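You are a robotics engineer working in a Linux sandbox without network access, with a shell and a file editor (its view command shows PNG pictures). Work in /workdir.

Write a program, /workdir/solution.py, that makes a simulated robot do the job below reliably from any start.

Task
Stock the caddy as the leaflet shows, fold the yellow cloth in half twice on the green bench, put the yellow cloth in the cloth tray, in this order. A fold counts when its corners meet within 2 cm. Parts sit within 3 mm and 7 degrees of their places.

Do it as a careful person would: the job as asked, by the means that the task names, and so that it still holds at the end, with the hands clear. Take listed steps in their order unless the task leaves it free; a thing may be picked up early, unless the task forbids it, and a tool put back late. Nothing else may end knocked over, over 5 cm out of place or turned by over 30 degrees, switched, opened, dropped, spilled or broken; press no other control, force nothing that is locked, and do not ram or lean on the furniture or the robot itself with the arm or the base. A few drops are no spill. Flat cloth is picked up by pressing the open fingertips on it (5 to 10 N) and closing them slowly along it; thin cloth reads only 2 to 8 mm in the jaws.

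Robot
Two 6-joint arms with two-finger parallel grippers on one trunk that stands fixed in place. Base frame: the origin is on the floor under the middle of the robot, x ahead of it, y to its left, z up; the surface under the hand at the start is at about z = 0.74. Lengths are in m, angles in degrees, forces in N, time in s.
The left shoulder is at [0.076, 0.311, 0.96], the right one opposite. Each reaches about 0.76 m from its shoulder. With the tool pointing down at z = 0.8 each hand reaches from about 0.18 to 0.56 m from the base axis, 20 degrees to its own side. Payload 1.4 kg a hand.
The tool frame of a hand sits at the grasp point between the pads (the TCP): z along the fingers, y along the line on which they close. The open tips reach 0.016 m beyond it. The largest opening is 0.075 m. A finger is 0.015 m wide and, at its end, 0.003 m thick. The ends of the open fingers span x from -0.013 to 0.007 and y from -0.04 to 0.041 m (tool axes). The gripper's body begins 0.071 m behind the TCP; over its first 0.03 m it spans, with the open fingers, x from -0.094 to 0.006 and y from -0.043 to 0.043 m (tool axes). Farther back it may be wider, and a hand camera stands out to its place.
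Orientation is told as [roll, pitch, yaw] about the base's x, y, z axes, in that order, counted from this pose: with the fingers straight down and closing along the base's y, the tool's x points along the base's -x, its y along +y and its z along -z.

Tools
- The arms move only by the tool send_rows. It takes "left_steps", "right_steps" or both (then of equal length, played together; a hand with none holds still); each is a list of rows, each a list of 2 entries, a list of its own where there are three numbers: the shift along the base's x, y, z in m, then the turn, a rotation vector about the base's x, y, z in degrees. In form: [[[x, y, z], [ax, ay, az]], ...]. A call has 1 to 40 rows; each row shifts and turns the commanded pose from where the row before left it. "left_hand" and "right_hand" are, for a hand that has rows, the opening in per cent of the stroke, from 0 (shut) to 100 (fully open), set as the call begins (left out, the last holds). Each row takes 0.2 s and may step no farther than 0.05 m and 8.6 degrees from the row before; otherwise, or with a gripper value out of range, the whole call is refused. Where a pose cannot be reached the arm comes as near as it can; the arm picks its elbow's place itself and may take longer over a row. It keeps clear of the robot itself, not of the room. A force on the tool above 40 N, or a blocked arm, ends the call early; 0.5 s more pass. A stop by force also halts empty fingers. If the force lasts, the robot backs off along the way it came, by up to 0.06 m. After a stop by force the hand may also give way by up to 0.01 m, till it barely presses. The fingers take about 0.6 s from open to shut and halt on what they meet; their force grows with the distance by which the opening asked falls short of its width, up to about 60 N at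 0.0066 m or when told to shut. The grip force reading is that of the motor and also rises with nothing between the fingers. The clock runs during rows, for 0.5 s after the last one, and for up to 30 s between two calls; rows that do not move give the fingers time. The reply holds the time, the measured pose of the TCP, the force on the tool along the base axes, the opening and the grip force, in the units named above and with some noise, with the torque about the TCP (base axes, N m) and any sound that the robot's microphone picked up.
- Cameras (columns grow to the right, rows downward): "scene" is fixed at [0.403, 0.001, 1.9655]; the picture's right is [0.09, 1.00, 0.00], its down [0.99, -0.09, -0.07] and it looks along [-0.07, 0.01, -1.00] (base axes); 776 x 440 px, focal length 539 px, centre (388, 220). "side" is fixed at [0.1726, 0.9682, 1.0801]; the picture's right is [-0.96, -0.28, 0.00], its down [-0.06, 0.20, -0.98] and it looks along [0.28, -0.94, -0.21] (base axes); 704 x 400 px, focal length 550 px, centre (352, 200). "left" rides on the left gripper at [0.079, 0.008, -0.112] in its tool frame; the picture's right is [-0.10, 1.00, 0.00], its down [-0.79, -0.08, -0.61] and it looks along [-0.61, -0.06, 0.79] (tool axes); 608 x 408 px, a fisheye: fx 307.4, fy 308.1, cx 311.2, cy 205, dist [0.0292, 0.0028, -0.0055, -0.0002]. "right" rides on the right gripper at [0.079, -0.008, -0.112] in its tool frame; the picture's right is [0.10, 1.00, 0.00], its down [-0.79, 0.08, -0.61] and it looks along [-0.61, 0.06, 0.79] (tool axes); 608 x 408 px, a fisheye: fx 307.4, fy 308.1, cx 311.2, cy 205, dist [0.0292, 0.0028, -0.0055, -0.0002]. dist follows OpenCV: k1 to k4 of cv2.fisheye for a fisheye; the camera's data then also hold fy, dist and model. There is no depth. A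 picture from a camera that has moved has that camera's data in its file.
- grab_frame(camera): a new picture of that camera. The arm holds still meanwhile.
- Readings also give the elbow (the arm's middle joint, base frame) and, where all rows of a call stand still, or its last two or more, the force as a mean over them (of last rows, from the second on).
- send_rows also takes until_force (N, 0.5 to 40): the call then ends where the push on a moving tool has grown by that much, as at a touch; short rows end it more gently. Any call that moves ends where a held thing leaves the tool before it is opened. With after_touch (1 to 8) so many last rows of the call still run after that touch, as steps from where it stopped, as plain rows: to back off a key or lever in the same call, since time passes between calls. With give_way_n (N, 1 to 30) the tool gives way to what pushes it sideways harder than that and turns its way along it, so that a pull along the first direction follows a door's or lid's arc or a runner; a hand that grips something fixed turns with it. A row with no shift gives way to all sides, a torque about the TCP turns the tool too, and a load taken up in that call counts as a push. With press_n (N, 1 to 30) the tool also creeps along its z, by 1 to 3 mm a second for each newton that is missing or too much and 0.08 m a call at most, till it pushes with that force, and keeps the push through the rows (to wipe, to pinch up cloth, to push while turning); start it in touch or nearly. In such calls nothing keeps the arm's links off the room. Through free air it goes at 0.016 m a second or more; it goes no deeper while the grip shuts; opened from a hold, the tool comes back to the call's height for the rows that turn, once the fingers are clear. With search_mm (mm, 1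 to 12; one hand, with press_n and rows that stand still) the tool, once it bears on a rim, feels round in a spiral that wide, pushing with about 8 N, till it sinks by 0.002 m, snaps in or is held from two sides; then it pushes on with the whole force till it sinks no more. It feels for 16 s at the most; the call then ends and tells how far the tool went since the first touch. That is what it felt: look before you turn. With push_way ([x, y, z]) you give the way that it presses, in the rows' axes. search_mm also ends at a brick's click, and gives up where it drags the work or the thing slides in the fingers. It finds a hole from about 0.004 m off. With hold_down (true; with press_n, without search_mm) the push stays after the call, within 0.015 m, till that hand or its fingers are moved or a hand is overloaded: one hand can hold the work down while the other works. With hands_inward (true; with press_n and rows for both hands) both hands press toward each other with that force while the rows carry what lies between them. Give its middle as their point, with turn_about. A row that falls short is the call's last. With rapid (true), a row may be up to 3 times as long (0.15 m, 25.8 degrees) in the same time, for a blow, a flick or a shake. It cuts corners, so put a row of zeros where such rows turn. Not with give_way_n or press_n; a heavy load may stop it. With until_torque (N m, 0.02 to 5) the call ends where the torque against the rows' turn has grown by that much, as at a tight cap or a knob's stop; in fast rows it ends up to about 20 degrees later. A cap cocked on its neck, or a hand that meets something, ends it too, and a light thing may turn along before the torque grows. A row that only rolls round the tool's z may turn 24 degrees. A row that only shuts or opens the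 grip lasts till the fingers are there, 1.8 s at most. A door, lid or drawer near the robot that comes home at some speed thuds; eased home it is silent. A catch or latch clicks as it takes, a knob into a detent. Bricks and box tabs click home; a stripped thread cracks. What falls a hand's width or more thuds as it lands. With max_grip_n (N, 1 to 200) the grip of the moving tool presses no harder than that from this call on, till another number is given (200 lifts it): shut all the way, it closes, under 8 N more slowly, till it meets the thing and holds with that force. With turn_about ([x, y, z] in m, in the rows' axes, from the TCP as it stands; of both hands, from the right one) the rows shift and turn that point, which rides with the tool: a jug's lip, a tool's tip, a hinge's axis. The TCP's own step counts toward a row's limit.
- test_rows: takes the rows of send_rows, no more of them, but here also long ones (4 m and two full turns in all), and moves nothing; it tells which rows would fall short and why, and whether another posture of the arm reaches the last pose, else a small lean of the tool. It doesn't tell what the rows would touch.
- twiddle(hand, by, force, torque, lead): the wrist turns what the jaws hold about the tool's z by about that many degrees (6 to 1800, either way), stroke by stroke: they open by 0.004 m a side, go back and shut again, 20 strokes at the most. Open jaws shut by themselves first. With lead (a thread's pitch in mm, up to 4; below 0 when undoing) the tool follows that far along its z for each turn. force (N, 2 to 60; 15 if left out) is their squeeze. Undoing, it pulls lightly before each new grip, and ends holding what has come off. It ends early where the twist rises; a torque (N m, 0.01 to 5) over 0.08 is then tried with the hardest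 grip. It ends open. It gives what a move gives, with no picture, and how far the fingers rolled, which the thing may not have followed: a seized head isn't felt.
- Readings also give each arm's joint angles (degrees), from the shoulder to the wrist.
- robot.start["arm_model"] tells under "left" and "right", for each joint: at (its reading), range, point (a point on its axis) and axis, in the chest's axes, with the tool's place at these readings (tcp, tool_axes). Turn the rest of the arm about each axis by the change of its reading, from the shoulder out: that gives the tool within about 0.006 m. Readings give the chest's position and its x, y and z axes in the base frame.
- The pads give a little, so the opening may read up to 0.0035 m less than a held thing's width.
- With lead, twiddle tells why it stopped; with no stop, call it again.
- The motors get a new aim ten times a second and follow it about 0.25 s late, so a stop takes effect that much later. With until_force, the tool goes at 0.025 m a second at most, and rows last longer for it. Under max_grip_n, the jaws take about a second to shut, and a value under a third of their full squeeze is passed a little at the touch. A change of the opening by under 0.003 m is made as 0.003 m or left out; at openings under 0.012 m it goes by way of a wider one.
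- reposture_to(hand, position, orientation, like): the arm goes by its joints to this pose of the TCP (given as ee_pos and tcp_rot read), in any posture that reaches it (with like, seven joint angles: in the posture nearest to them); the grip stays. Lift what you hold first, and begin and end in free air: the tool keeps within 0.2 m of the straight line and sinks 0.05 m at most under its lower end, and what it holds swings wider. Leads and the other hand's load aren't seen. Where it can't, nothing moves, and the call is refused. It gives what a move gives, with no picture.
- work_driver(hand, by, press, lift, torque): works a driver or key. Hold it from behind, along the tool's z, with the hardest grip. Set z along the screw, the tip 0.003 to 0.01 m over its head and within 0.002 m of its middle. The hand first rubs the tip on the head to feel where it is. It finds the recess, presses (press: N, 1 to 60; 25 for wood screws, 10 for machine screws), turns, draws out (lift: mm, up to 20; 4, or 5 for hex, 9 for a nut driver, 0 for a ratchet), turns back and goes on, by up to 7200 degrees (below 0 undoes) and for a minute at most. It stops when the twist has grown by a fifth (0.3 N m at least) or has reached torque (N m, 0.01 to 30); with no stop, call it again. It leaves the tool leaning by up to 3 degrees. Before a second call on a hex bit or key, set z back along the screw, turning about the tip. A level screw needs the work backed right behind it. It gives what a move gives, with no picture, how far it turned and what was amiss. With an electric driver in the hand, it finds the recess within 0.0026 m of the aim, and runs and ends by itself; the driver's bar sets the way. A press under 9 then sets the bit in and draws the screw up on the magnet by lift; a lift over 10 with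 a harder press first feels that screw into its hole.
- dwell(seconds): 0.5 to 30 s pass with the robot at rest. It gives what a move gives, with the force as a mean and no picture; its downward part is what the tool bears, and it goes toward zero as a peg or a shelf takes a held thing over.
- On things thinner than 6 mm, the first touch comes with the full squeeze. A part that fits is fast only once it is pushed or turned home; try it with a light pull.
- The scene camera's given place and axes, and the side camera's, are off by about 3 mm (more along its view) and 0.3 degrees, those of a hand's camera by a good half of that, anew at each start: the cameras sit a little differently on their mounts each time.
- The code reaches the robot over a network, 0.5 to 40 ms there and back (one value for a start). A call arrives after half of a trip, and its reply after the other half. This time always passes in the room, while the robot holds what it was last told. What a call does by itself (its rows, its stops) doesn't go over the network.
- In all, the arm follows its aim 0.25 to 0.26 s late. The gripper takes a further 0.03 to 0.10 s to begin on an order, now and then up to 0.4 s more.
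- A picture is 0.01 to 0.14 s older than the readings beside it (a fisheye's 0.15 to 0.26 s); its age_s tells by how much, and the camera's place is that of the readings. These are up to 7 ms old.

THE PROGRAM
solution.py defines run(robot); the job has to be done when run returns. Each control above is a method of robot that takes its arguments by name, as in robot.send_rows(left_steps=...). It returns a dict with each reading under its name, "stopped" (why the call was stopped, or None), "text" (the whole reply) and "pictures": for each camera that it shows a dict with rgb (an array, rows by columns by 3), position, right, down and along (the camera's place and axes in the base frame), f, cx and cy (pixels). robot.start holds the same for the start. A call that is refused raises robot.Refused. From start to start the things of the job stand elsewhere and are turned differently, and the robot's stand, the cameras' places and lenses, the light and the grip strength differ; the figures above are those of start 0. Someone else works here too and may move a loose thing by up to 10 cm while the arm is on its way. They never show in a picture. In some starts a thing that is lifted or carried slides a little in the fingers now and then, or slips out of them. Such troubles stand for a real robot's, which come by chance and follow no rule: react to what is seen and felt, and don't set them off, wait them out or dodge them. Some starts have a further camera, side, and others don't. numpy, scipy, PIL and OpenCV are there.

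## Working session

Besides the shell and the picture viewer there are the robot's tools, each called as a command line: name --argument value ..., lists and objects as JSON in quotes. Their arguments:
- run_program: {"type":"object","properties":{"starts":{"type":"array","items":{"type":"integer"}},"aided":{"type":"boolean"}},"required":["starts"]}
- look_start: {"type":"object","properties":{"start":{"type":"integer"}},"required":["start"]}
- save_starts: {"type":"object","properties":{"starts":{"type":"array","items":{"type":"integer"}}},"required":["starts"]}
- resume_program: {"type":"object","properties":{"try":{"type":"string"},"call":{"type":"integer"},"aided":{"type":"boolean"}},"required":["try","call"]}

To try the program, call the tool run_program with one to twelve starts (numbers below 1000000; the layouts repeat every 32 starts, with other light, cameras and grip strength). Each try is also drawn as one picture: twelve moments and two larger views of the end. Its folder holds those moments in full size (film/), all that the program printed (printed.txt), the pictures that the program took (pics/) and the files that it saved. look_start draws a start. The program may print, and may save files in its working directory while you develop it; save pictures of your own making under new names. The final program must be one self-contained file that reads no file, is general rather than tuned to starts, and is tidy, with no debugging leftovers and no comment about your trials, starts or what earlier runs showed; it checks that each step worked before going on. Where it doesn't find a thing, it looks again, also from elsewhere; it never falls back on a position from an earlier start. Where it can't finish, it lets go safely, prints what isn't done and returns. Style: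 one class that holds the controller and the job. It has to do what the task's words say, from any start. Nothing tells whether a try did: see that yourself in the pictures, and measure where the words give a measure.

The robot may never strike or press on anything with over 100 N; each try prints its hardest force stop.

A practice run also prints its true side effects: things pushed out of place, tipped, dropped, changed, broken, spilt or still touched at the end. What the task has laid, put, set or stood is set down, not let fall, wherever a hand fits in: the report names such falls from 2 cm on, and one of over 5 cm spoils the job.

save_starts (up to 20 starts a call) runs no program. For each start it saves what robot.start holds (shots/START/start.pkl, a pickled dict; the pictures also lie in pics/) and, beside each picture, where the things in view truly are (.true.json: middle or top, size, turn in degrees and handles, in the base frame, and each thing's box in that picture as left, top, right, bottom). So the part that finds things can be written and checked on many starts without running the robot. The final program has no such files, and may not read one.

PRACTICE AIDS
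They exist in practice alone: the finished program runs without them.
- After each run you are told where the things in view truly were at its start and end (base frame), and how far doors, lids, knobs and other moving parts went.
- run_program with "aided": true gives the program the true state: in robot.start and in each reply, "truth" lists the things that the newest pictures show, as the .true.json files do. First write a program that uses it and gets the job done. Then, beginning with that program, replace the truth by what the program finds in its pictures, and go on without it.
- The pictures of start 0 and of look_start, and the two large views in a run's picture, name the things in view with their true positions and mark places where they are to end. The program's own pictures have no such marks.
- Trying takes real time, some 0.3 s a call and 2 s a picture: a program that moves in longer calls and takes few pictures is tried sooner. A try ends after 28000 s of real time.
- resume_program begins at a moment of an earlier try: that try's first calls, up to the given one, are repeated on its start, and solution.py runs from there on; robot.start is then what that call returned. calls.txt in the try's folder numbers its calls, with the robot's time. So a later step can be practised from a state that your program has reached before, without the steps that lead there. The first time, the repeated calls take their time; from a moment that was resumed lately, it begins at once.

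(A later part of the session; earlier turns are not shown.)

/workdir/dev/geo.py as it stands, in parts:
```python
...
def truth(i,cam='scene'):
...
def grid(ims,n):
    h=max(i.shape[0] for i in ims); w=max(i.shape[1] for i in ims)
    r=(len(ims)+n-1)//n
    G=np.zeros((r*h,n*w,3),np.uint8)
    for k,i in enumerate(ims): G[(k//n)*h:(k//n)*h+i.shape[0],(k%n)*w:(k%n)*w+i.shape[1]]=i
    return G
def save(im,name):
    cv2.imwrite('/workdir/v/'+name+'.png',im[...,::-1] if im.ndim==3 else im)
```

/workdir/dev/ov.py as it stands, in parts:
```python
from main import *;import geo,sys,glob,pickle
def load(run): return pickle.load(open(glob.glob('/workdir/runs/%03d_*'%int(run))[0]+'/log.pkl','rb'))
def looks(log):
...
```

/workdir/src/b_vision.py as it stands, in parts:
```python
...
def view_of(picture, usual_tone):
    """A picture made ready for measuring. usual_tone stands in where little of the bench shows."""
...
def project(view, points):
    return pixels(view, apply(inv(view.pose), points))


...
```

run_program --starts '[0,2,10,17]' --aided true

```text
start 0: the program ran to its end; ended at 181 s after 142 calls; force stops 0; side effects: none; picture: runs/012_start0/film.png
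truly, at the start (base frame, m): caddy middle [0.508, 0.238, 0.757], turned 108.0 degrees; blue tissue pack middle [0.32, 0.267, 0.775], turned -176.0 degrees; red air blower middle [0.333, 0.189, 0.797], turned 102.0 degrees; dropper bottle middle [0.339, 0.366, 0.787], turned -124.0 degrees; purple inspection torch middle [0.305, 0.123, 0.775], turned 41.0 degrees; swab tube middle [0.27, 0.195, 0.779], turned -106.0 degrees; finger cot jar middle [0.382, 0.081, 0.77], turned 83.0 degrees; yellow cloth middle [0.419, -0.131, 0.742], its own corners [[0.257, 0.002, 0.741], [0.287, -0.293, 0.741], [0.579, -0.248, 0.741], [0.553, 0.018, 0.741]], 95% lying open; green bench top [0.58, -0.1, 0.74], turned 90.0 degrees; cloth tray top [0.423, -0.43, 0.744], turned 53.0 degrees
truly, at the end (base frame, m): caddy middle [0.508, 0.238, 0.757], turned 108.0 degrees; blue tissue pack middle [0.46, 0.286, 0.786], turned 108.0 degrees; red air blower middle [0.501, 0.168, 0.808], turned 112.0 degrees; dropper bottle middle [0.479, 0.229, 0.798], turned -125.0 degrees; purple inspection torch middle [0.561, 0.186, 0.786], turned 69.0 degrees; swab tube middle [0.541, 0.249, 0.79], turned -57.0 degrees; finger cot jar middle [0.521, 0.306, 0.781], turned 172.0 degrees; yellow cloth middle [0.419, -0.131, 0.742], its own corners [[0.257, 0.002, 0.741], [0.287, -0.293, 0.741], [0.579, -0.248, 0.741], [0.553, 0.018, 0.741]], 95% lying open; green bench top [0.58, -0.1, 0.74], turned 90.0 degrees; cloth tray top [0.423, -0.43, 0.744], turned 53.0 degrees; cloth tray middle [0.423, -0.43, 0.751], turned -127.0 degrees
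ok left 1.7s cad 0.69/0.66/1.0; tis 0.92/0.92/1.7; dro 0.73/0.63/1.4; air 0.90/0.89/0.6; swa 0.85/0.71/1.2; ins 0.76/0.66/0.9
[115 144]      at swab tube [ 0.5  1.5 -0.4] tip 0.7 F [ 5.5 -0.9  1.3]
[118 148] look left 1.7s cad 0.73/0.71/0.9; tis 0.88/0.86/1.1; dro 0.80/0.73/1.6; air 0.93/0.92/0.9; swa 0.77/0.75/1.2; ins 0.77/0.68/1.3
[118 148] << let_go ('swab tube',) None gap 31.4
[118 148] << insert ('swab tube',) None gap 31.4
[118 148] == route finger cot jar tilt 10 None 0.3s
[121 152] look left 1.7s cad 0.76/0.73/1.2; tra 0.67/0.66/1.2; dro 0.85/0.67/0.9; air 0.87/0.86/1.2; fin 0.75/0.72/1.3; swa 0.87/0.86/0.5; ins 0.75/0.62/1.0
[123 154] look left 1.7s cad 0.75/0.70/1.4; tra 0.70/0.70/1.9; dro 0.84/0.57/0.6; air 0.88/0.88/1.1; fin 0.73/0.72/1.1; ins 0.85/0.70/0.8
[125 156] look left 1.5s cad 0.76/0.70/0.9; tra 0.74/0.72/1.8; air 0.88/0.88/1.1; fin 0.73/0.71/0.6; ins 0.76/0.59/0.6
[127 158] look left 1.9s cad 0.76/0.69/1.2; tra 0.74/0.73/1.5; air 0.84/0.84/1.0; fin 0.69/0.65/1.2; ins 0.75/0.62/0.5
[129 160] look left 1.5s cad 0.76/0.70/0.7; tra 0.70/0.70/1.4; dro 0.83/0.56/0.6; air 0.88/0.88/0.9; fin 0.77/0.73/0.8; ins 0.83/0.67/0.5
[129 160] << pick ('finger cot jar',) True gap 37.9
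[131 167] look left 2.6s cad 0.70/0.69/1.0; tis 0.91/0.90/1.2; fin 0.80/0.74/1.6; swa 0.78/0.78/1.3; ins 0.78/0.68/1.4
[133 169] look left 1.7s cad 0.69/0.68/0.8; tis 0.92/0.91/1.6; dro 0.78/0.48/1.1; fin 0.77/0.72/0.7; swa 0.78/0.76/1.1; ins 0.79/0.68/1.0
[133 169]      at finger cot jar [-0.8  2.2 27.5] tip 0.3 F [-0.5 -0.9  1.1]
[135 170] look left 1.7s cad 0.73/0.72/1.0; tis 0.91/0.89/1.6; dro 0.72/0.48/1.1; fin 0.88/0.81/2.2; swa 0.77/0.76/1.2; ins 0.78/0.65/1.3
[135 170]      at finger cot jar [-1.4  1.3 13.7] tip 1.3 F [ 0.1 -0.7  1.3]
[137 172] look left 1.7s cad 0.70/0.69/1.2; tis 0.91/0.89/1.2; dro 0.77/0.61/1.0; fin 0.90/0.80/1.1; swa 0.78/0.74/0.9; ins 0.72/0.60/0.4
[137 172]      at finger cot jar [-0.4  0.7 -0. ] tip 0.3 F [0.7 0.6 4. ]
[140 176] look left 1.8s cad 0.71/0.71/1.2; tis 0.89/0.88/1.0; dro 0.75/0.61/0.9; fin 0.81/0.76/0.8; swa 0.79/0.78/1.1; ins 0.76/0.66/0.3
[140 176] << let_go ('finger cot jar',) None gap 48.0
[140 176] << insert ('finger cot jar',) None gap 48.0
[142 181] look scene 1.4s cad 0.75/0.70/1.3; tra 0.73/0.73/2.0; tis 0.89/0.87/0.4; dro 0.78/0.66/0.9; air 0.88/0.88/1.1; fin 0.89/0.81/1.2; swa 0.92/0.90/0.5; ins 0.91/0.89/0.6
STOCKED ['tissue pack', 'dropper bottle', 'air blower', 'finger cot jar', 'swab tube', 'inspection torch']

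start 2: the program ran to its end; ended at 8 s after 5 calls; force stops 0; side effects: none; picture: runs/012_start2/film.png
truly, at the start (base frame, m): caddy middle [0.548, 0.305, 0.757], turned -89.0 degrees; blue tissue pack middle [0.617, 0.46, 0.775], turned 7.0 degrees; red air blower middle [0.368, 0.268, 0.797], turned -15.0 degrees; dropper bottle middle [0.439, 0.423, 0.787], turned 166.0 degrees; purple inspection torch middle [0.349, 0.333, 0.775], turned 126.0 degrees; swab tube middle [0.441, 0.327, 0.779], turned 150.0 degrees; finger cot jar middle [0.318, 0.428, 0.77], turned 28.0 degrees; yellow cloth middle [0.444, 0.034, 0.742], its own corners [[0.302, 0.188, 0.741], [0.291, -0.108, 0.741], [0.587, -0.103, 0.741], [0.597, 0.163, 0.741]], 94% lying open; green bench top [0.63, 0.05, 0.74], turned 90.0 degrees; cloth tray top [0.417, -0.247, 0.744], turned 113.0 degrees; cloth tray middle [0.417, -0.247, 0.751], turned -67.0 degrees
truly, at the end (base frame, m): caddy middle [0.548, 0.305, 0.757], turned -89.0 degrees; blue tissue pack middle [0.617, 0.46, 0.775], turned 7.0 degrees; red air blower middle [0.368, 0.268, 0.797], turned -15.0 degrees; dropper bottle middle [0.439, 0.423, 0.787], turned 166.0 degrees; purple inspection torch middle [0.349, 0.333, 0.775], turned 126.0 degrees; swab tube middle [0.441, 0.327, 0.779], turned 150.0 degrees; finger cot jar middle [0.318, 0.428, 0.77], turned 28.0 degrees; yellow cloth middle [0.444, 0.034, 0.742], its own corners [[0.302, 0.188, 0.741], [0.291, -0.108, 0.741], [0.587, -0.103, 0.741], [0.597, 0.163, 0.741]], 94% lying open; green bench top [0.63, 0.05, 0.74], turned 90.0 degrees; cloth tray top [0.417, -0.247, 0.744], turned 113.0 degrees
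    TEXT send_rows stopped in row 25 (right hand): the arm was blocked; the commanded pose is now the measured one ['the right forearm leant on something, up to 21 N', 'stops so far: 1', 'stopped in row 25 (right hand): the arm was blocked; the commanded pose is now the measured one']
    TEXT reposture_to None ['stops so far: 1']
    TEXT reposture_to None ['stops so far: 1']
Traceback (most recent call last):
  File "solution.py", line 1326, in run
    try: experiment(j)
         ~~~~~~~~~~^^^
  File "solution.py", line 1348, in experiment
    j.stock_caddy()
    ~~~~~~~~~~~~~^^
  File "solution.py", line 1277, in stock_caddy
    self.look_from_above()
    ~~~~~~~~~~~~~~~~~~~~^^
  File "solution.py", line 1000, in look_from_above
    self.park(*HANDS)
    ~~~~~~~~~^^^^^^^^
  File "solution.py", line 984, in park
    self.travel({hand: pose(SHOULDER[hand] + 0.27 * heading_vector(headings[hand]) + 0.04 * UP,
    ~~~~~~~~~~~^^^^^^^^^^^^^^^^^^^^^^^^^^^^^^^^^^^^^^^^^^^^^^^^^^^^^^^^^^^^^^^^^^^^^^^^^^^^^^^^
  File "solution.py", line 979, in travel
    self.follow({hand: path + [path[-1].copy() for _ in range(count - len(path))] for hand, path in paths.items()})
    ~~~~~~~~~~~^^^^^^^^^^^^^^^^^^^^^^^^^^^^^^^^^^^^^^^^^^^^^^^^^^^^^^^^^^^^^^^^^^^^^^^^^^^^^^^^^^^^^^^^^^^^^^^^^^^^
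  File "solution.py", line 1317, in follow
    Job.follow(s,paths,**kw)
    ~~~~~~~~~~^^^^^^^^^^^^^^
  File "solution.py", line 925, in follow
    self.send({hand: steps + [STILL] * settle for hand, steps in rows.items()}, turned_at)
    ~~~~~~~~~^^^^^^^^^^^^^^^^^^^^^^^^^^^^^^^^^^^^^^^^^^^^^^^^^^^^^^^^^^^^^^^^^^^^^^^^^^^^^
  File "solution.py", line 895, in send
    raise RuntimeError(trouble)
RuntimeError: stopped in row 25 (right hand): the arm was blocked; the commanded pose is now the measured one

start 10: the program ran to its end; ended at 535 s after 353 calls; force stops 0; side effects: none; picture: runs/012_start10/film.png
truly, at the start (base frame, m): caddy middle [0.67, 0.238, 0.757], turned 75.0 degrees; blue tissue pack middle [0.498, 0.405, 0.775], turned -140.0 degrees; red air blower middle [0.507, 0.227, 0.797], turned 137.0 degrees; dropper bottle middle [0.409, 0.38, 0.787], turned 135.0 degrees; purple inspection torch middle [0.526, 0.155, 0.775], turned -29.0 degrees; swab tube middle [0.462, 0.164, 0.779], turned -123.0 degrees; finger cot jar middle [0.405, 0.234, 0.77], turned 8.0 degrees; yellow cloth middle [0.601, -0.083, 0.742], its own corners [[0.459, 0.07, 0.741], [0.449, -0.226, 0.741], [0.744, -0.221, 0.741], [0.754, 0.046, 0.741]], 94% lying open; green bench top [0.73, -0.05, 0.74], turned 90.0 degrees; cloth tray top [0.573, -0.418, 0.744], turned 97.0 degrees
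truly, at the end (base frame, m): caddy middle [0.67, 0.238, 0.757], turned 75.0 degrees; blue tissue pack middle [0.657, 0.305, 0.786], turned -105.0 degrees; red air blower middle [0.624, 0.182, 0.808], turned 161.0 degrees; dropper bottle middle [0.641, 0.246, 0.798], turned 100.0 degrees; purple inspection torch middle [0.526, 0.155, 0.775], turned -29.0 degrees; swab tube middle [0.704, 0.23, 0.79], turned -122.0 degrees; finger cot jar middle [0.718, 0.287, 0.781], turned -10.0 degrees; yellow cloth middle [0.601, -0.083, 0.742], its own corners [[0.459, 0.07, 0.741], [0.449, -0.226, 0.741], [0.744, -0.221, 0.741], [0.754, 0.046, 0.741]], 94% lying open; green bench top [0.73, -0.05, 0.74], turned 90.0 degrees; cloth tray top [0.573, -0.418, 0.744], turned 97.0 degrees
ook left 1.6s cad 0.68/0.62/0.8; tra 0.74/0.74/1.0; tis 0.90/0.88/0.6; dro 0.75/0.53/0.8; air 0.88/0.87/0.9; fin 0.84/0.77/0.4; swa 0.80/0.76/0.4; ins! 0.24/0.02/3.8
[341 505] look scene 1.2s cad 0.83/0.73/0.8; tra 0.75/0.73/1.6; tis 0.89/0.86/0.5; dro 0.77/0.59/0.5; air 0.90/0.88/0.7; fin 0.92/0.74/0.5; swa 0.93/0.88/0.3
[341 505] find inspection torch False False True [531.8 153.7 740. ] ['ins 0.87/0.59/0.4']
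[341 505] << search_for ('inspection torch',) None gap 74.5
[341 505] << regain ('inspection torch',) None gap 74.5
[341 505] << route ('inspection torch',) FAILED there is no way to take hold of the inspection torch
inspection torch: there is no way to take hold of the inspection torch
[345 514] look left 1.6s cad 0.67/0.62/1.2; tra 0.70/0.70/0.9; tis 0.90/0.88/0.6; dro 0.73/0.52/0.7; air 0.88/0.87/1.0; fin 0.85/0.77/0.5; swa 0.82/0.76/0.1; ins! 0.35/0.03/3.3
[347 520] look scene 1.2s cad 0.83/0.73/0.8; tra 0.76/0.73/1.7; tis 0.87/0.83/0.6; dro 0.78/0.64/0.4; air 0.92/0.91/0.4; fin 0.95/0.76/0.5; swa 0.90/0.85/0.2
[347 520] find inspection torch False False True [529.7 153.7 740. ] ['ins 0.86/0.59/0.6']
[347 520] << search_for ('inspection torch',) None gap 74.5
[347 520] << regain ('inspection torch',) None gap 74.5
[347 520] << route ('inspection torch',) FAILED there is no way to take hold of the inspection torch
inspection torch: there is no way to take hold of the inspection torch
[351 529] look left 1.7s cad 0.65/0.59/0.6; tra 0.66/0.66/1.2; tis 0.90/0.89/0.5; dro 0.76/0.56/0.8; air 0.86/0.86/0.9; fin 0.84/0.76/0.4; swa 0.78/0.73/0.3; ins! 0.30/0.03/4.3
[353 535] look scene 1.1s cad 0.83/0.73/0.8; tra 0.76/0.74/1.8; tis 0.89/0.89/0.5; dro 0.75/0.60/0.4; air 0.91/0.90/0.6; fin 0.93/0.74/0.3; swa 0.90/0.84/0.2
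[353 535] find inspection torch False False True [531.5 153.6 740. ] ['ins 0.84/0.58/0.4']
[353 535] << search_for ('inspection torch',) None gap 74.5
[353 535] << regain ('inspection torch',) None gap 74.5
[353 535] << route ('inspection torch',) FAILED there is no way to take hold of the inspection torch
inspection torch: there is no way to take hold of the inspection torch
Traceback (most recent call last):
  File "solution.py", line 1326, in run
    try: experiment(j)
         ~~~~~~~~~~^^^
  File "solution.py", line 1348, in experiment
    j.stock_caddy()
    ~~~~~~~~~~~~~^^
  File "solution.py", line 1286, in stock_caddy
    raise RuntimeError(f"the {name} is not in the caddy")
RuntimeError: the inspection torch is not in the caddy

start 17: the program ran to its end; ended at 498 s after 610 calls; force stops 0; side effects: ck tissue is still touched; picture: runs/012_start17/film.png
truly, at the start (base frame, m): caddy middle [0.53, 0.139, 0.757], turned -10.0 degrees; blue tissue pack middle [0.29, 0.123, 0.775], turned -154.0 degrees; red air blower middle [0.327, 0.199, 0.797], turned -38.0 degrees; dropper bottle middle [0.348, 0.101, 0.787], turned -104.0 degrees; purple inspection torch middle [0.36, 0.414, 0.775], turned -158.0 degrees; swab tube middle [0.427, 0.301, 0.779], turned 116.0 degrees; finger cot jar middle [0.415, 0.452, 0.77], turned -90.0 degrees; yellow cloth middle [0.446, -0.147, 0.744], its own corners [[0.294, -0.004, 0.741], [0.312, -0.3, 0.743], [0.597, -0.263, 0.766], [0.59, -0.007, 0.741]], 91% lying open; green bench top [0.63, -0.1, 0.74], turned 90.0 degrees; cloth tray top [0.473, -0.38, 0.744], turned 95.0 degrees
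truly, at the end (base frame, m): caddy middle [0.53, 0.139, 0.757], turned -10.0 degrees; blue tissue pack middle [0.594, 0.156, 0.816], turned -174.0 degrees; red air blower middle [0.327, 0.199, 0.797], turned -38.0 degrees; dropper bottle middle [0.348, 0.101, 0.787], turned -104.0 degrees; purple inspection torch middle [0.36, 0.414, 0.775], turned -158.0 degrees; swab tube middle [0.427, 0.301, 0.779], turned 116.0 degrees; finger cot jar middle [0.415, 0.452, 0.77], turned -90.0 degrees; yellow cloth middle [0.446, -0.147, 0.744], its own corners [[0.294, -0.004, 0.741], [0.312, -0.3, 0.743], [0.597, -0.263, 0.766], [0.59, -0.007, 0.741]], 91% lying open; green bench top [0.63, -0.1, 0.74], turned 90.0 degrees; cloth tray top [0.473, -0.38, 0.744], turned 95.0 degrees; caddy leaflet middle [0.829, 0.072, 0.873], turned -97.0 degrees
; tis 0.56/0.54/0.7
[582 477]      at tissue pack [-2.9  0.5 28.8] tip 0.3 F [0.  0.7 2.1]
[584 478] look left 1.6s cad 0.61/0.56/1.0; tis 0.58/0.57/1.8
[584 478]      at tissue pack [ 1.   1.3 20.5] tip 1.1 F [-0.2  0.5  2. ]
[586 480] look left 1.6s cad 0.66/0.61/0.6; tis 0.56/0.54/0.7
[586 480]      at tissue pack [-7.   1.5 30.5] tip 0.7 F [-1.  -0.6 -1.8]
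[588 481] look left 1.6s cad 0.66/0.59/0.9; tis 0.56/0.54/0.7
[588 481]      at tissue pack [-1.7  0.5 30.3] tip 0.6 F [-3.9  0.9  1.3]
[590 483] look left 1.6s cad 0.64/0.60/0.5; tis 0.58/0.56/1.3
[590 483]      at tissue pack [ 1.8  1.1 21.1] tip 1.2 F [-1.1  0.8  1.5]
[592 485] look left 1.6s cad 0.69/0.63/1.0; tis 0.57/0.55/1.0
[592 485]      at tissue pack [-4.3  0.9 30.2] tip 0.6 F [-0.8 -0.4 -2.5]
[594 486] look left 1.6s cad 0.70/0.62/0.5; tis 0.57/0.55/0.7
[594 486]      at tissue pack [-0.2  0.1 31.4] tip 0.5 F [-3.2  0.   1. ]
[596 488] look left 1.6s cad 0.62/0.58/1.1; tis 0.58/0.57/1.3
[596 488]      at tissue pack [ 1.6  1.2 19.8] tip 1.1 F [-0.8 -0.4  3.2]
[598 489] look left 1.6s cad 0.69/0.62/0.8; tis 0.57/0.55/0.5
[598 489]      at tissue pack [-6.4  1.2 31.7] tip 0.7 F [-3.3  0.8 -1.3]
[600 490] look left 1.6s cad 0.69/0.62/0.8; tis 0.54/0.53/0.5
[600 490]      at tissue pack [-0.9  0.7 30.2] tip 0.6 F [-0.4 -1.1 -0.1]
[602 492] look left 2.0s cad 0.64/0.61/1.0; tis 0.58/0.57/1.1
[602 492]      at tissue pack [ 3.   0.9 20.6] tip 1.1 F [-0.2  0.4  2.2]
[604 494] look left 1.6s cad 0.69/0.62/0.7; tis 0.57/0.56/0.4
[604 494]      at tissue pack [-5.6  1.1 32.2] tip 0.5 F [ 1.3  0.2 -1.9]
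[606 495] look left 1.6s cad 0.70/0.59/0.7; tis 0.62/0.61/2.6
[606 495]      at tissue pack [ 2.7  0.5 35. ] tip 0.9 F [-0.7 -0.3  1.5]
[608 497] look left 1.6s cad 0.63/0.59/0.7; tis 0.56/0.55/1.6
[608 497]      at tissue pack [ 0.   0.9 20.5] tip 0.9 F [-1.9  1.7  2.6]
[610 498] look left 1.6s cad 0.68/0.62/1.2; tis 0.53/0.51/0.6
[610 498]      at tissue pack [-6.4 -0.9 31.6] tip 1.0 F [ 3.7  0.  -1. ]
[610 498] << insert ('tissue pack',) FAILED the tissue pack does not enter its socket
tissue pack: the tissue pack does not enter its socket
Traceback (most recent call last):
  File "solution.py", line 1326, in run
    try: experiment(j)
         ~~~~~~~~~~^^^
  File "solution.py", line 1348, in experiment
    j.stock_caddy()
    ~~~~~~~~~~~~~^^
  File "solution.py", line 1286, in stock_caddy
    raise RuntimeError(f"the {name} is not in the caddy")
RuntimeError: the tissue pack is not in the caddy
```

```bash
cd /workdir; ls runs/012_start2 runs/012_start2/film; python -c "
from PIL import Image
im=Image.open('runs/012_start2/film.png');print(im.size);im.thumbnail((1300,1300));im.save('v/a.png')"; grep -v "  move" runs/012_start17/printed.txt | sed -n 10,60p | cut -c1-220
```

```text
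runs/012_start2:
calls.txt
film
film.png
log.pkl
pics
printed.txt
solution.py

runs/012_start2/film:
00_0s.png
01_0s.png
02_0s.png
03_7s.png
04_7s.png
05_7s.png
06_7s.png
07_7s.png
08_7s.png
09_8s.png
10_8s.png
11_8s.png
(1280, 1000)
[6 16] look left 2.4s cad 0.71/0.71/1.3
[8 18] look left 1.6s cad 0.72/0.72/1.8; tra 0.53/0.42/4.5
[8 18] == route tissue pack tilt 10 [520. 370. 740.] 1.0s
[11 23] look left 2.0s cad 0.69/0.68/0.8; tra 0.59/0.42/4.3; tis 0.58/0.54/4.0; dro 0.82/0.70/1.4; air 0.96/0.94/1.7; fin 0.82/0.81/1.2; swa 0.90/0.89/1.0; ins 0.87/0.87/1.6
[13 24] look left 1.8s cad 0.67/0.65/1.3; tra 0.63/0.39/3.0; tis 0.57/0.53/2.1; dro 0.81/0.73/1.4; air 0.95/0.95/0.7; fin 0.66/0.65/1.3; swa 0.89/0.88/1.2; ins 0.93/0.91/1.0
[15 26] look left 1.6s tra 0.68/0.33/1.9; tis 0.57/0.53/2.2; dro 0.82/0.65/1.0; air 0.96/0.95/0.5; fin 0.72/0.47/0.7; swa 0.90/0.89/1.1
[17 29] look left 1.9s tra 0.69/0.33/1.5; tis 0.59/0.53/2.1; dro 0.75/0.59/0.4; air 0.97/0.96/0.5; fin 0.74/0.50/0.3; swa 0.89/0.89/0.8
[19 30] look left 1.5s cad 0.65/0.63/2.4; tra 0.65/0.38/1.9; tis 0.59/0.51/1.4; dro 0.78/0.71/1.4; air 0.96/0.96/1.0; fin 0.80/0.78/0.2; swa 0.90/0.90/1.1; ins 0.95/0.94/0.7
[19 30] << pick ('tissue pack',) True gap 53.2
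[21 35] look left 1.9s cad 0.67/0.63/3.4; tis 0.52/0.50/0.9; swa 0.76/0.75/1.8
[23 37] look left 1.6s cad 0.68/0.64/1.7; tis 0.58/0.55/1.4; swa 0.72/0.72/1.5
[25 38] look left 1.5s cad 0.67/0.63/1.0; tis 0.58/0.54/0.6; fin 0.79/0.46/0.8; swa 0.74/0.74/1.3
[28 42] look left 2.1s cad 0.68/0.65/1.1; tis 0.52/0.49/0.7; swa 0.69/0.68/0.6
[28 42] << let_go ('tissue pack',) None gap 60.1
[28 42] << set_down ('tissue pack',) None gap 60.1
[28 42] == route tissue pack tilt 28 None 0.0s
[31 46] look left 1.6s cad 0.68/0.65/2.1; tis 0.54/0.51/1.4
[33 47] look left 1.5s cad 0.67/0.63/1.8; tis 0.56/0.53/0.7; swa 0.77/0.77/1.8
[35 49] look left 2.0s cad 0.69/0.65/2.0; tis 0.59/0.51/0.6; fin 0.75/0.65/2.4; swa 0.70/0.69/2.5
[37 51] look left 1.5s cad 0.68/0.63/1.7; tis 0.58/0.47/2.1; fin 0.77/0.69/1.5; swa 0.70/0.70/1.8
[39 53] look left 1.4s cad 0.69/0.66/1.1; tis 0.54/0.50/1.1; swa 0.80/0.80/1.4
[39 53] << pick ('tissue pack',) True gap 53.7
[41 56] look left 2.0s cad 0.69/0.66/1.6; tis 0.59/0.56/1.4
[43 57] look left 1.5s cad 0.65/0.63/2.1; tis 0.60/0.57/0.7
[43 57]      at tissue pack [-1.6  1.7 27.5] tip 0.7 F [-0.9 -0.9  2.2]
[45 59] look left 1.5s cad 0.62/0.60/1.1; tis 0.59/0.56/0.8
[45 59]      at tissue pack [ 3.3  0.8 22.4] tip 0.4 F [ 3.1 -0.5  7.1]
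[47 60] look left 1.6s cad 0.65/0.62/1.8; tis 0.63/0.60/1.5
[47 60]      at tissue pack [-6.   0.8 28.7] tip 1.8 F [ 0.1  0.2 -1.9]
[49 62] look left 2.1s cad 0.66/0.64/1.2; tis 0.62/0.59/2.0
[49 62]      at tissue pack [-2.3  0.2 24.8] tip 1.8 F [ 5.1 -0.1  0.6]
[51 63] look left 1.7s cad 0.65/0.63/1.2; tis 0.64/0.60/1.3
[51 63]      at tissue pack [ 0.  -0.2 22.2] tip 0.4 F [ 3.8 -2.5  2.6]
[53 64] look left 1.5s cad 0.66/0.64/1.2; tis 0.57/0.54/0.7
[53 64]      at tissue pack [-5.3  0.3 29.8] tip 1.4 F [-0.1 -0.9 -2.7]
[55 66] look left 1.4s cad 0.65/0.62/0.9; tis 0.60/0.57/0.7
[55 66]      at tissue pack [-3.2  0.6 25. ] tip 0.6 F [ 5.2 -1.8 -0.3]
[57 68] look left 1.9s cad 0.65/0.63/1.3; tis 0.60/0.57/1.9
[57 68]      at tissue pack [ 4.7 -0.5 22.1] tip 0.8 F [-4.2  1.2  4.5]
[59 70] look left 1.5s cad 0.63/0.61/1.8; tis 0.60/0.57/1.4
[59 70]      at tissue pack [-6.   2.3 29.4] tip 1.9 F [ 4.2 -0.3 -1.9]
[61 71] look left 1.5s cad 0.65/0.61/0.8; tis 0.64/0.61/1.5
[61 71]      at tissue pack [-2.2  0.3 23.8] tip 0.9 F [ 5.2 -0.8  0. ]
[63 73] look left 1.5s cad 0.62/0.57/0.7; tis 0.47/0.46/3.9
[63 73]      at tissue pack [10.2 -0.2 19.9] tip 1.6 F [ 3.4 -0.5  4.5]
[65 74] look left 2.1s cad 0.60/0.54/1.8; tis 0.48/0.46/3.2
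[65 74]      at tissue pack [-6.9  1.  28.6] tip 2.1 F [ 0.2 -0.5 -1.3]
[67 76] look left 1.6s cad 0.63/0.57/0.9; tis 0.50/0.48/2.5
[67 76]      at tissue pack [-3.5 -0.5 23.2] tip 0.9 F [ 5.  -2.3 -1.2]
[69 78] look left 1.6s cad 0.59/0.53/1.0; tis 0.50/0.49/2.5
[69 78]      at tissue pack [ 3.4  0.4 20.4] tip 1.4 F [ 2.3 -0.6  4.3]
```

View /workdir/v/a.png

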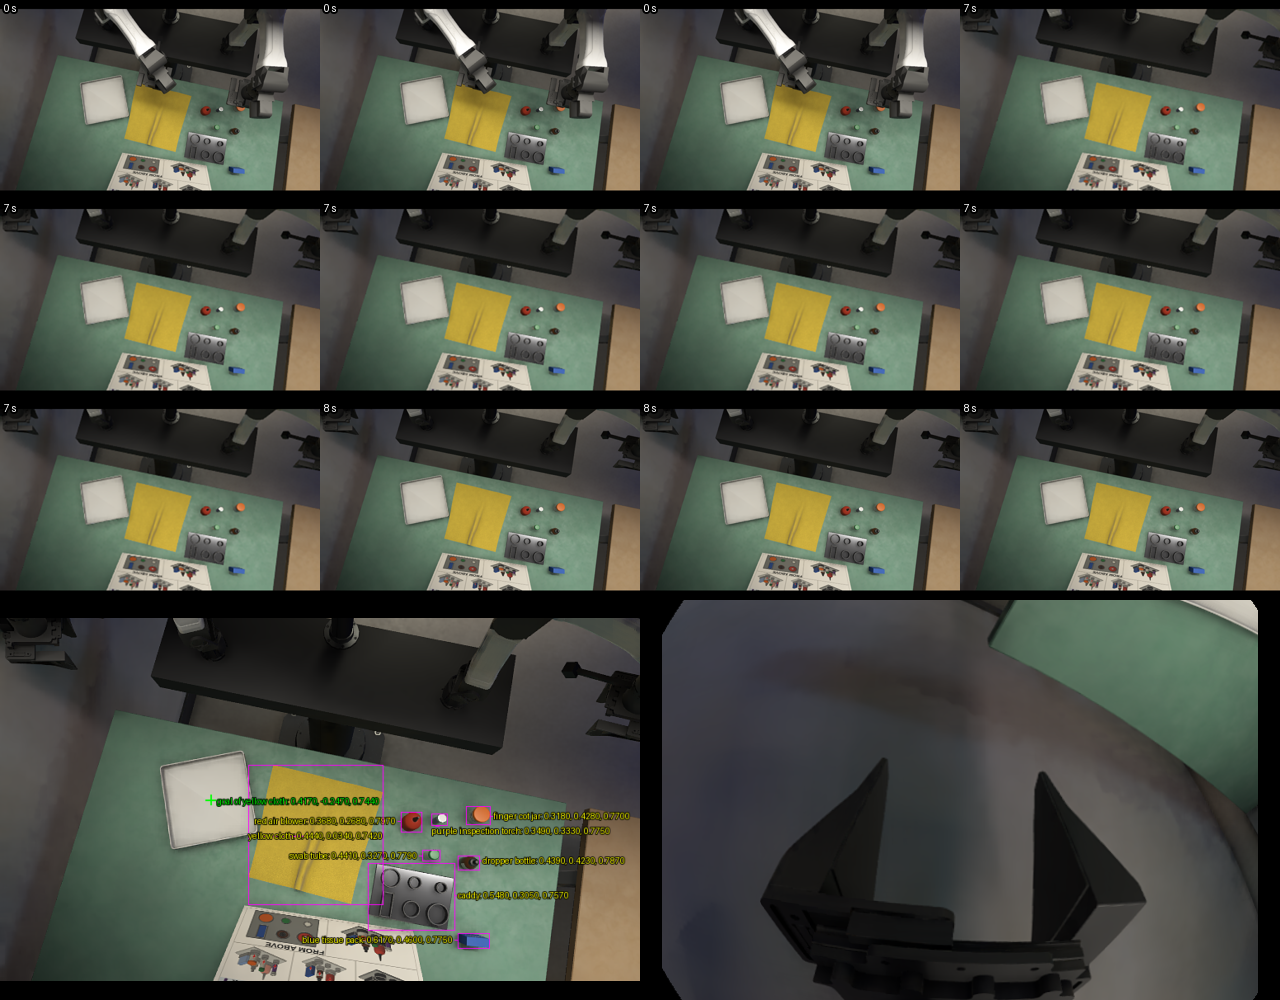

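```bash
cd /workdir/dev; sed -i "s/def load(run): return pickle.load(open(glob.glob('\/workdir\/runs\/%03d_\*'%int(run))\[0\]+'\/log.pkl','rb'))/def load(run):\n    a=(str(run)+':*').split(':');return pickle.load(open(glob.glob('\/workdir\/runs\/%03d_start%s'%(int(a[0]),a[1]))[0]+'\/log.pkl','rb'))/" ov.py; python - <<'E'
from ov import *
L=load('12:2')
for k,kw,r in L:
    if k=='send_rows' or k=='start': print(r['text'])
for i in range(32):
    s=geo.load(i);print(i,np.round(s['pictures']['side']['position'],2) if 'side' in s['pictures'] else None,np.round(s['pictures']['scene']['position'],2), np.round(s['left_ee_pos'],2),np.round(s['right_ee_pos'],2))
E
python ov.py 12:17 "[6,11,13,15,43,45]" "k=2,dots=True,crop=(200,20,416,310),cols=3"
```

```text
time: 0.0
left_ee_pos: [0.2908, 0.3447, 1.0319]
left_tcp_rot: [0.5, -0.1, -0.6]
left_ft_force: [-0.1, -0.3, -0.2]
left_wrist_torque: [-0.03, -0.01, 0.02]
left_finger_gap: 0.075
left_grip_force: 0.1
left_joint angles: [-8.9, 2.1, 0.0, 90.5, 87.1, 90.5, -9.5]
left_elbow: [0.0889, 0.305, 1.2238]
right_ee_pos: [0.2721, 0.003, 0.9611]
right_tcp_rot: [0.6, 0.3, 0.3]
right_ft_force: [-0.5, 0.6, 0.3]
right_wrist_torque: [-0.01, -0.04, 0.03]
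right_finger_gap: 0.075
right_grip_force: 0.1
right_joint angles: [49.6, 27.9, 0.0, 74.0, 77.8, 89.4, 49.3]
right_elbow: [0.1531, -0.191, 1.193]
chest position: [0.0002, 0.0, 0.96]
chest axes: [[1.0, 0.0, 0.0], [0.0, 1.0, 0.0], [0.0, 0.0, 1.0]]
time: 6.9
left_ee_pos: [0.1074, 0.5658, 1.0015]
left_tcp_rot: [-0.3, -15.3, 80.4]
left_ft_force: [0.8, 0.0, -0.3]
left_wrist_torque: [0.01, -0.05, 0.0]
left_finger_gap: 0.075
left_grip_force: 0.2
left_joint angles: [-80.1, -4.8, 0.0, 103.7, 65.9, 89.8, 0.4]
left_elbow: [0.06, 0.298, 1.2232]
right_ee_pos: [0.1895, -0.5477, 0.9982]
right_tcp_rot: [0.3, -13.1, -69.4]
right_ft_force: [-0.8, 0.1, -1.4]
right_wrist_torque: [-0.02, 0.0, 0.0]
right_finger_gap: 0.075
right_grip_force: 0.1
right_joint angles: [-62.7, -0.8, 0.0, 100.4, 67.3, 91.2, 6.6]
right_elbow: [0.067, -0.314, 1.224]
left joints allow a turn about the tool's z of: [120.0, -120.0]
right joints allow a turn about the tool's z of: [110.0, -130.0]
the right forearm leant on something, up to 21 N
chest position: [0.0001, 0.0001, 0.96]
chest axes: [[1.0, 0.0, 0.0], [0.0, 1.0, -0.0001], [0.0, 0.0001, 1.0]]
stops so far: 1
stopped in row 25 (right hand): the arm was blocked; the commanded pose is now the measured one
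0 [0.17 0.97 1.08] [0.4  0.   1.97] [0.26 0.47 1.02] [ 0.26 -0.08  1.01]
1 [0.46 1.05 1.31] [0.57 0.15 1.95] [0.18 0.53 0.96] [0.27 0.   0.96]
2 [-0.1   0.89  1.09] [0.55 0.07 1.87] [0.29 0.34 1.03] [0.27 0.   0.96]
3 [-0.46  1.01  1.39] [ 0.17 -0.11  1.86] [0.33 0.39 0.96] [ 0.27 -0.    0.96]
4 [-0.31  1.18  1.23] [ 0.77 -0.07  1.86] [0.35 0.36 0.96] [ 0.27 -0.04  0.96]
5 [0.09 0.82 1.11] [0.6  0.23 1.89] [0.3  0.15 1.02] [ 0.26 -0.08  0.99]
6 [-0.09  1.18  1.18] [0.13 0.21 1.87] [0.25 0.47 0.96] [ 0.31 -0.12  0.96]
7 [-0.38  0.77  1.08] [ 0.05 -0.26  2.21] [0.21 0.62 0.96] [0.27 0.01 0.96]
8 [0.05 0.91 1.1 ] [0.72 0.13 1.87] [0.29 0.16 1.  ] [ 0.31 -0.11  0.96]
9 [0.16 0.97 1.19] [0.52 0.16 2.23] [0.34 0.34 0.96] [ 0.27 -0.05  0.96]
10 [0.51 0.95 1.26] [ 0.57 -0.1   1.95] [0.24 0.48 0.96] [ 0.26 -0.1   1.  ]
11 [0.23 1.02 1.13] [ 0.59 -0.19  1.89] [0.31 0.25 1.01] [ 0.27 -0.02  0.96]
12 [0.21 0.96 1.27] [ 0.74 -0.05  1.88] [0.28 0.28 0.99] [ 0.27 -0.04  0.96]
13 [0.01 0.78 1.07] [ 0.11 -0.15  1.88] [0.35 0.18 0.96] [ 0.31 -0.13  0.96]
14 [0.82 0.83 1.34] [0.2  0.03 1.95] [0.24 0.49 1.02] [ 0.27 -0.07  1.01]
15 [-0.15  1.25  1.22] [ 0.19 -0.21  1.98] [0.25 0.48 0.96] [ 0.26 -0.09  1.02]
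16 [0.23 0.88 1.09] [ 0.14 -0.28  1.97] [0.3  0.14 0.96] [ 0.32 -0.1   0.96]
17 [0.41 0.94 1.24] [0.81 0.07 2.2 ] [0.27 0.19 1.03] [ 0.27 -0.05  0.99]
18 [0.03 0.89 1.12] [ 0.11 -0.08  1.84] [0.31 0.29 1.01] [ 0.27 -0.01  0.96]
19 [0.23 1.04 1.12] [0.22 0.19 1.9 ] [0.24 0.6  0.96] [0.27 0.   0.96]
20 [0.24 1.01 1.11] [ 0.11 -0.17  1.9 ] [0.24 0.5  0.96] [ 0.27 -0.05  0.96]
21 [1.   0.91 1.28] [ 0.18 -0.05  1.92] [0.25 0.6  0.96] [ 0.27 -0.02  0.96]
22 [-0.09  0.78  1.21] [ 0.57 -0.06  1.92] [0.35 0.18 0.96] [ 0.26 -0.09  0.99]
23 [-0.22  0.73  1.07] [ 0.27 -0.17  1.94] [0.25 0.48 0.98] [ 0.32 -0.09  0.96]
24 [0.02 0.89 1.07] [0.25 0.34 1.82] [0.22 0.5  1.02] [ 0.27 -0.06  1.  ]
25 [0.33 1.1  1.14] [0.06 0.42 1.85] [0.21 0.62 0.96] [ 0.27 -0.02  0.96]
26 [-0.04  0.94  1.13] [ 0.06 -0.19  1.89] [0.36 0.29 0.96] [ 0.27 -0.04  0.96]
27 [0.07 0.85 1.13] [-0.07 -0.44  2.2 ] [0.31 0.12 0.98] [ 0.3  -0.15  1.01]
28 [-0.18  1.17  1.31] [0.87 1.02 1.75] [0.33 0.26 1.03] [ 0.27 -0.07  1.01]
29 [0.84 0.98 1.18] [ 0.09 -0.26  1.94] [0.28 0.57 0.96] [ 0.27 -0.05  0.96]
30 [0.86 0.85 1.32] [0.21 0.03 1.95] [0.24 0.49 0.96] [ 0.31 -0.11  0.99]
31 [-1.26  1.36  1.76] [0.48 0.02 1.9 ] [0.16 0.54 1.01] [ 0.31 -0.3   1.01]
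```

View /workdir/v/a.png

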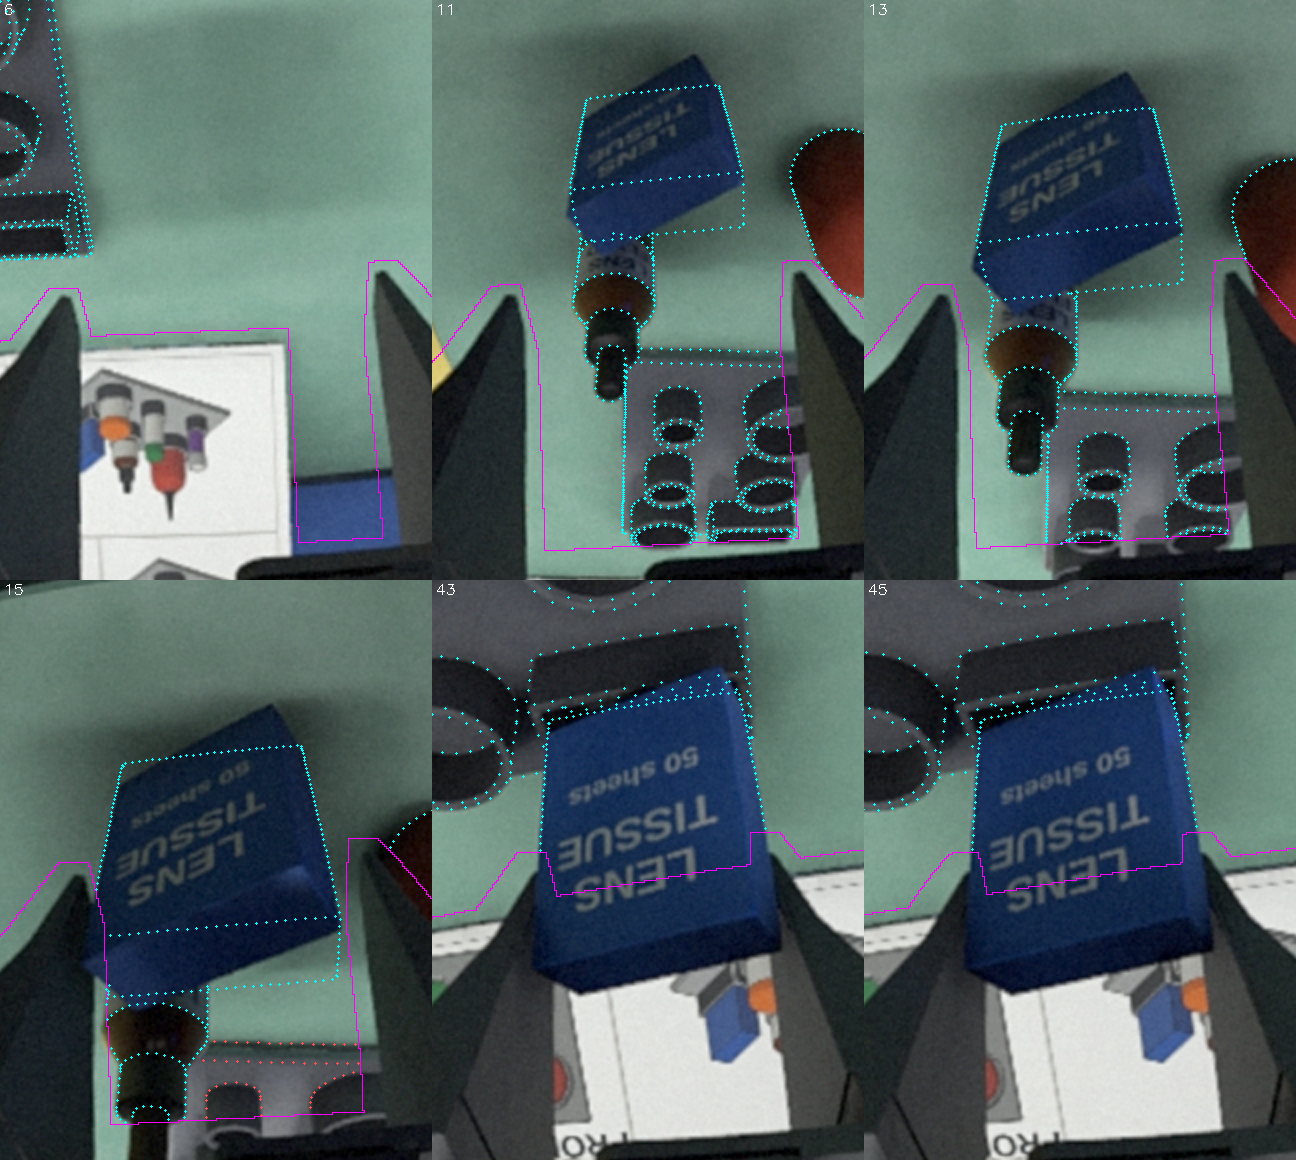

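```bash
cd /workdir/dev; python - <<'E'
from ov import *
ims=[]
for i in (2,0,3,4,7,23,31,13,26):
    s=geo.load(i);im=np.ascontiguousarray((255*(s['pictures']['side']['rgb']/255.)**.7).astype(np.uint8));
    v=view_of(s['pictures']['side'],np.zeros(3))
    for p in [(0.067,-0.314,1.224),(0.17,-0.52,1.23),(0.19,-.55,1.0)]:
        cv2.circle(im,tuple(project(v,np.array(p)).astype(int)),3,(255,0,0),-1)
    cv2.putText(im,str(i),(3,14),0,.5,(255,255,255),1);ims.append(cv2.resize(im,(640,364)))
geo.save(geo.grid(ims[:6],2),'a')
E
```

```text
(no output)
```

View /workdir/v/a.png

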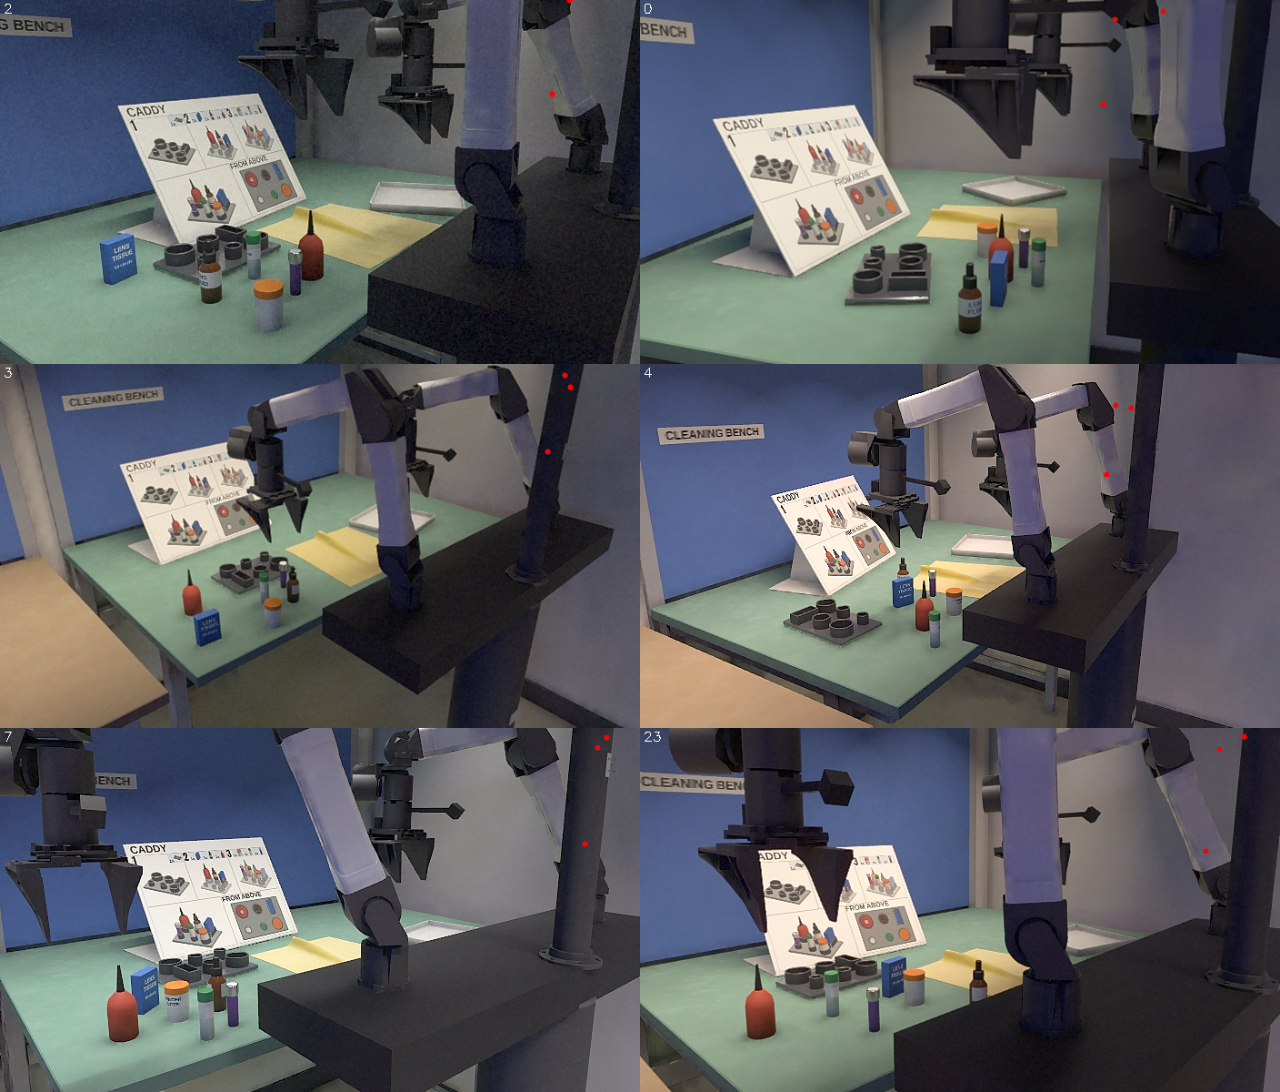

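```bash
cd /workdir/dev; python - <<'E'
from ov import *
ims=[]
for i,c in ((31,'side'),(28,'scene'),(21,'side'),(2,'scene')):
    s=geo.load(i);im=np.ascontiguousarray((255*(s['pictures'][c]['rgb']/255.)**.6).astype(np.uint8));
    v=view_of(s['pictures'][c],np.zeros(3));b=geo.truth(i)['green bench']['top']
    for dy,col in ((0.605,(255,0,0)),(.8,(255,255,0)),(1.0,(0,255,255))):
      for z in (0,):
        for x in np.arange(-.5,1.1,.05): cv2.circle(im,tuple(project(v,np.array([x,b[1]-dy,z])).astype(int)),1,col,-1)
    cv2.putText(im,str(i),(3,14),0,.5,(255,255,255),1);ims.append(cv2.resize(im,(640,364)))
geo.save(geo.grid(ims,2),'a')
print([ (tuple(geo.truth(i)['green bench']['top'][:2])) for i in range(32)])
print([ round((geo.truth(i)['cloth tray'].get('top') or geo.truth(i)['cloth tray']['centre'])[1]-geo.truth(i)['green bench']['top'][1],2) for i in range(32)])
E
```

```text
[(0.58, -0.1), (0.63, 0.05), (0.63, 0.05), (0.68, 0.05), (0.58, 0.0), (0.68, -0.15), (0.63, -0.15), (0.63, 0.05), (0.58, -0.1), (0.63, 0.0), (0.73, -0.05), (0.58, -0.05), (0.63, -0.05), (0.58, -0.15), (0.63, -0.05), (0.63, -0.1), (0.63, -0.15), (0.63, -0.1), (0.63, 0.0), (0.73, 0.05), (0.68, -0.05), (0.73, 0.0), (0.63, -0.1), (0.68, -0.1), (0.68, 0.0), (0.58, 0.05), (0.63, -0.05), (0.58, -0.15), (0.63, -0.1), (0.63, -0.05), (0.63, -0.05), (0.58, 0.05)]
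[-0.33, -0.36, -0.3, -0.29, -0.32, -0.36, -0.34, -0.36, -0.36, -0.28, -0.37, -0.3, -0.29, -0.34, -0.34, -0.33, -0.39, -0.28, -0.32, -0.37, -0.32, -0.32, -0.36, -0.36, -0.29, -0.32, -0.35, -0.34, -0.35, -0.33, -0.31, -0.3]
```

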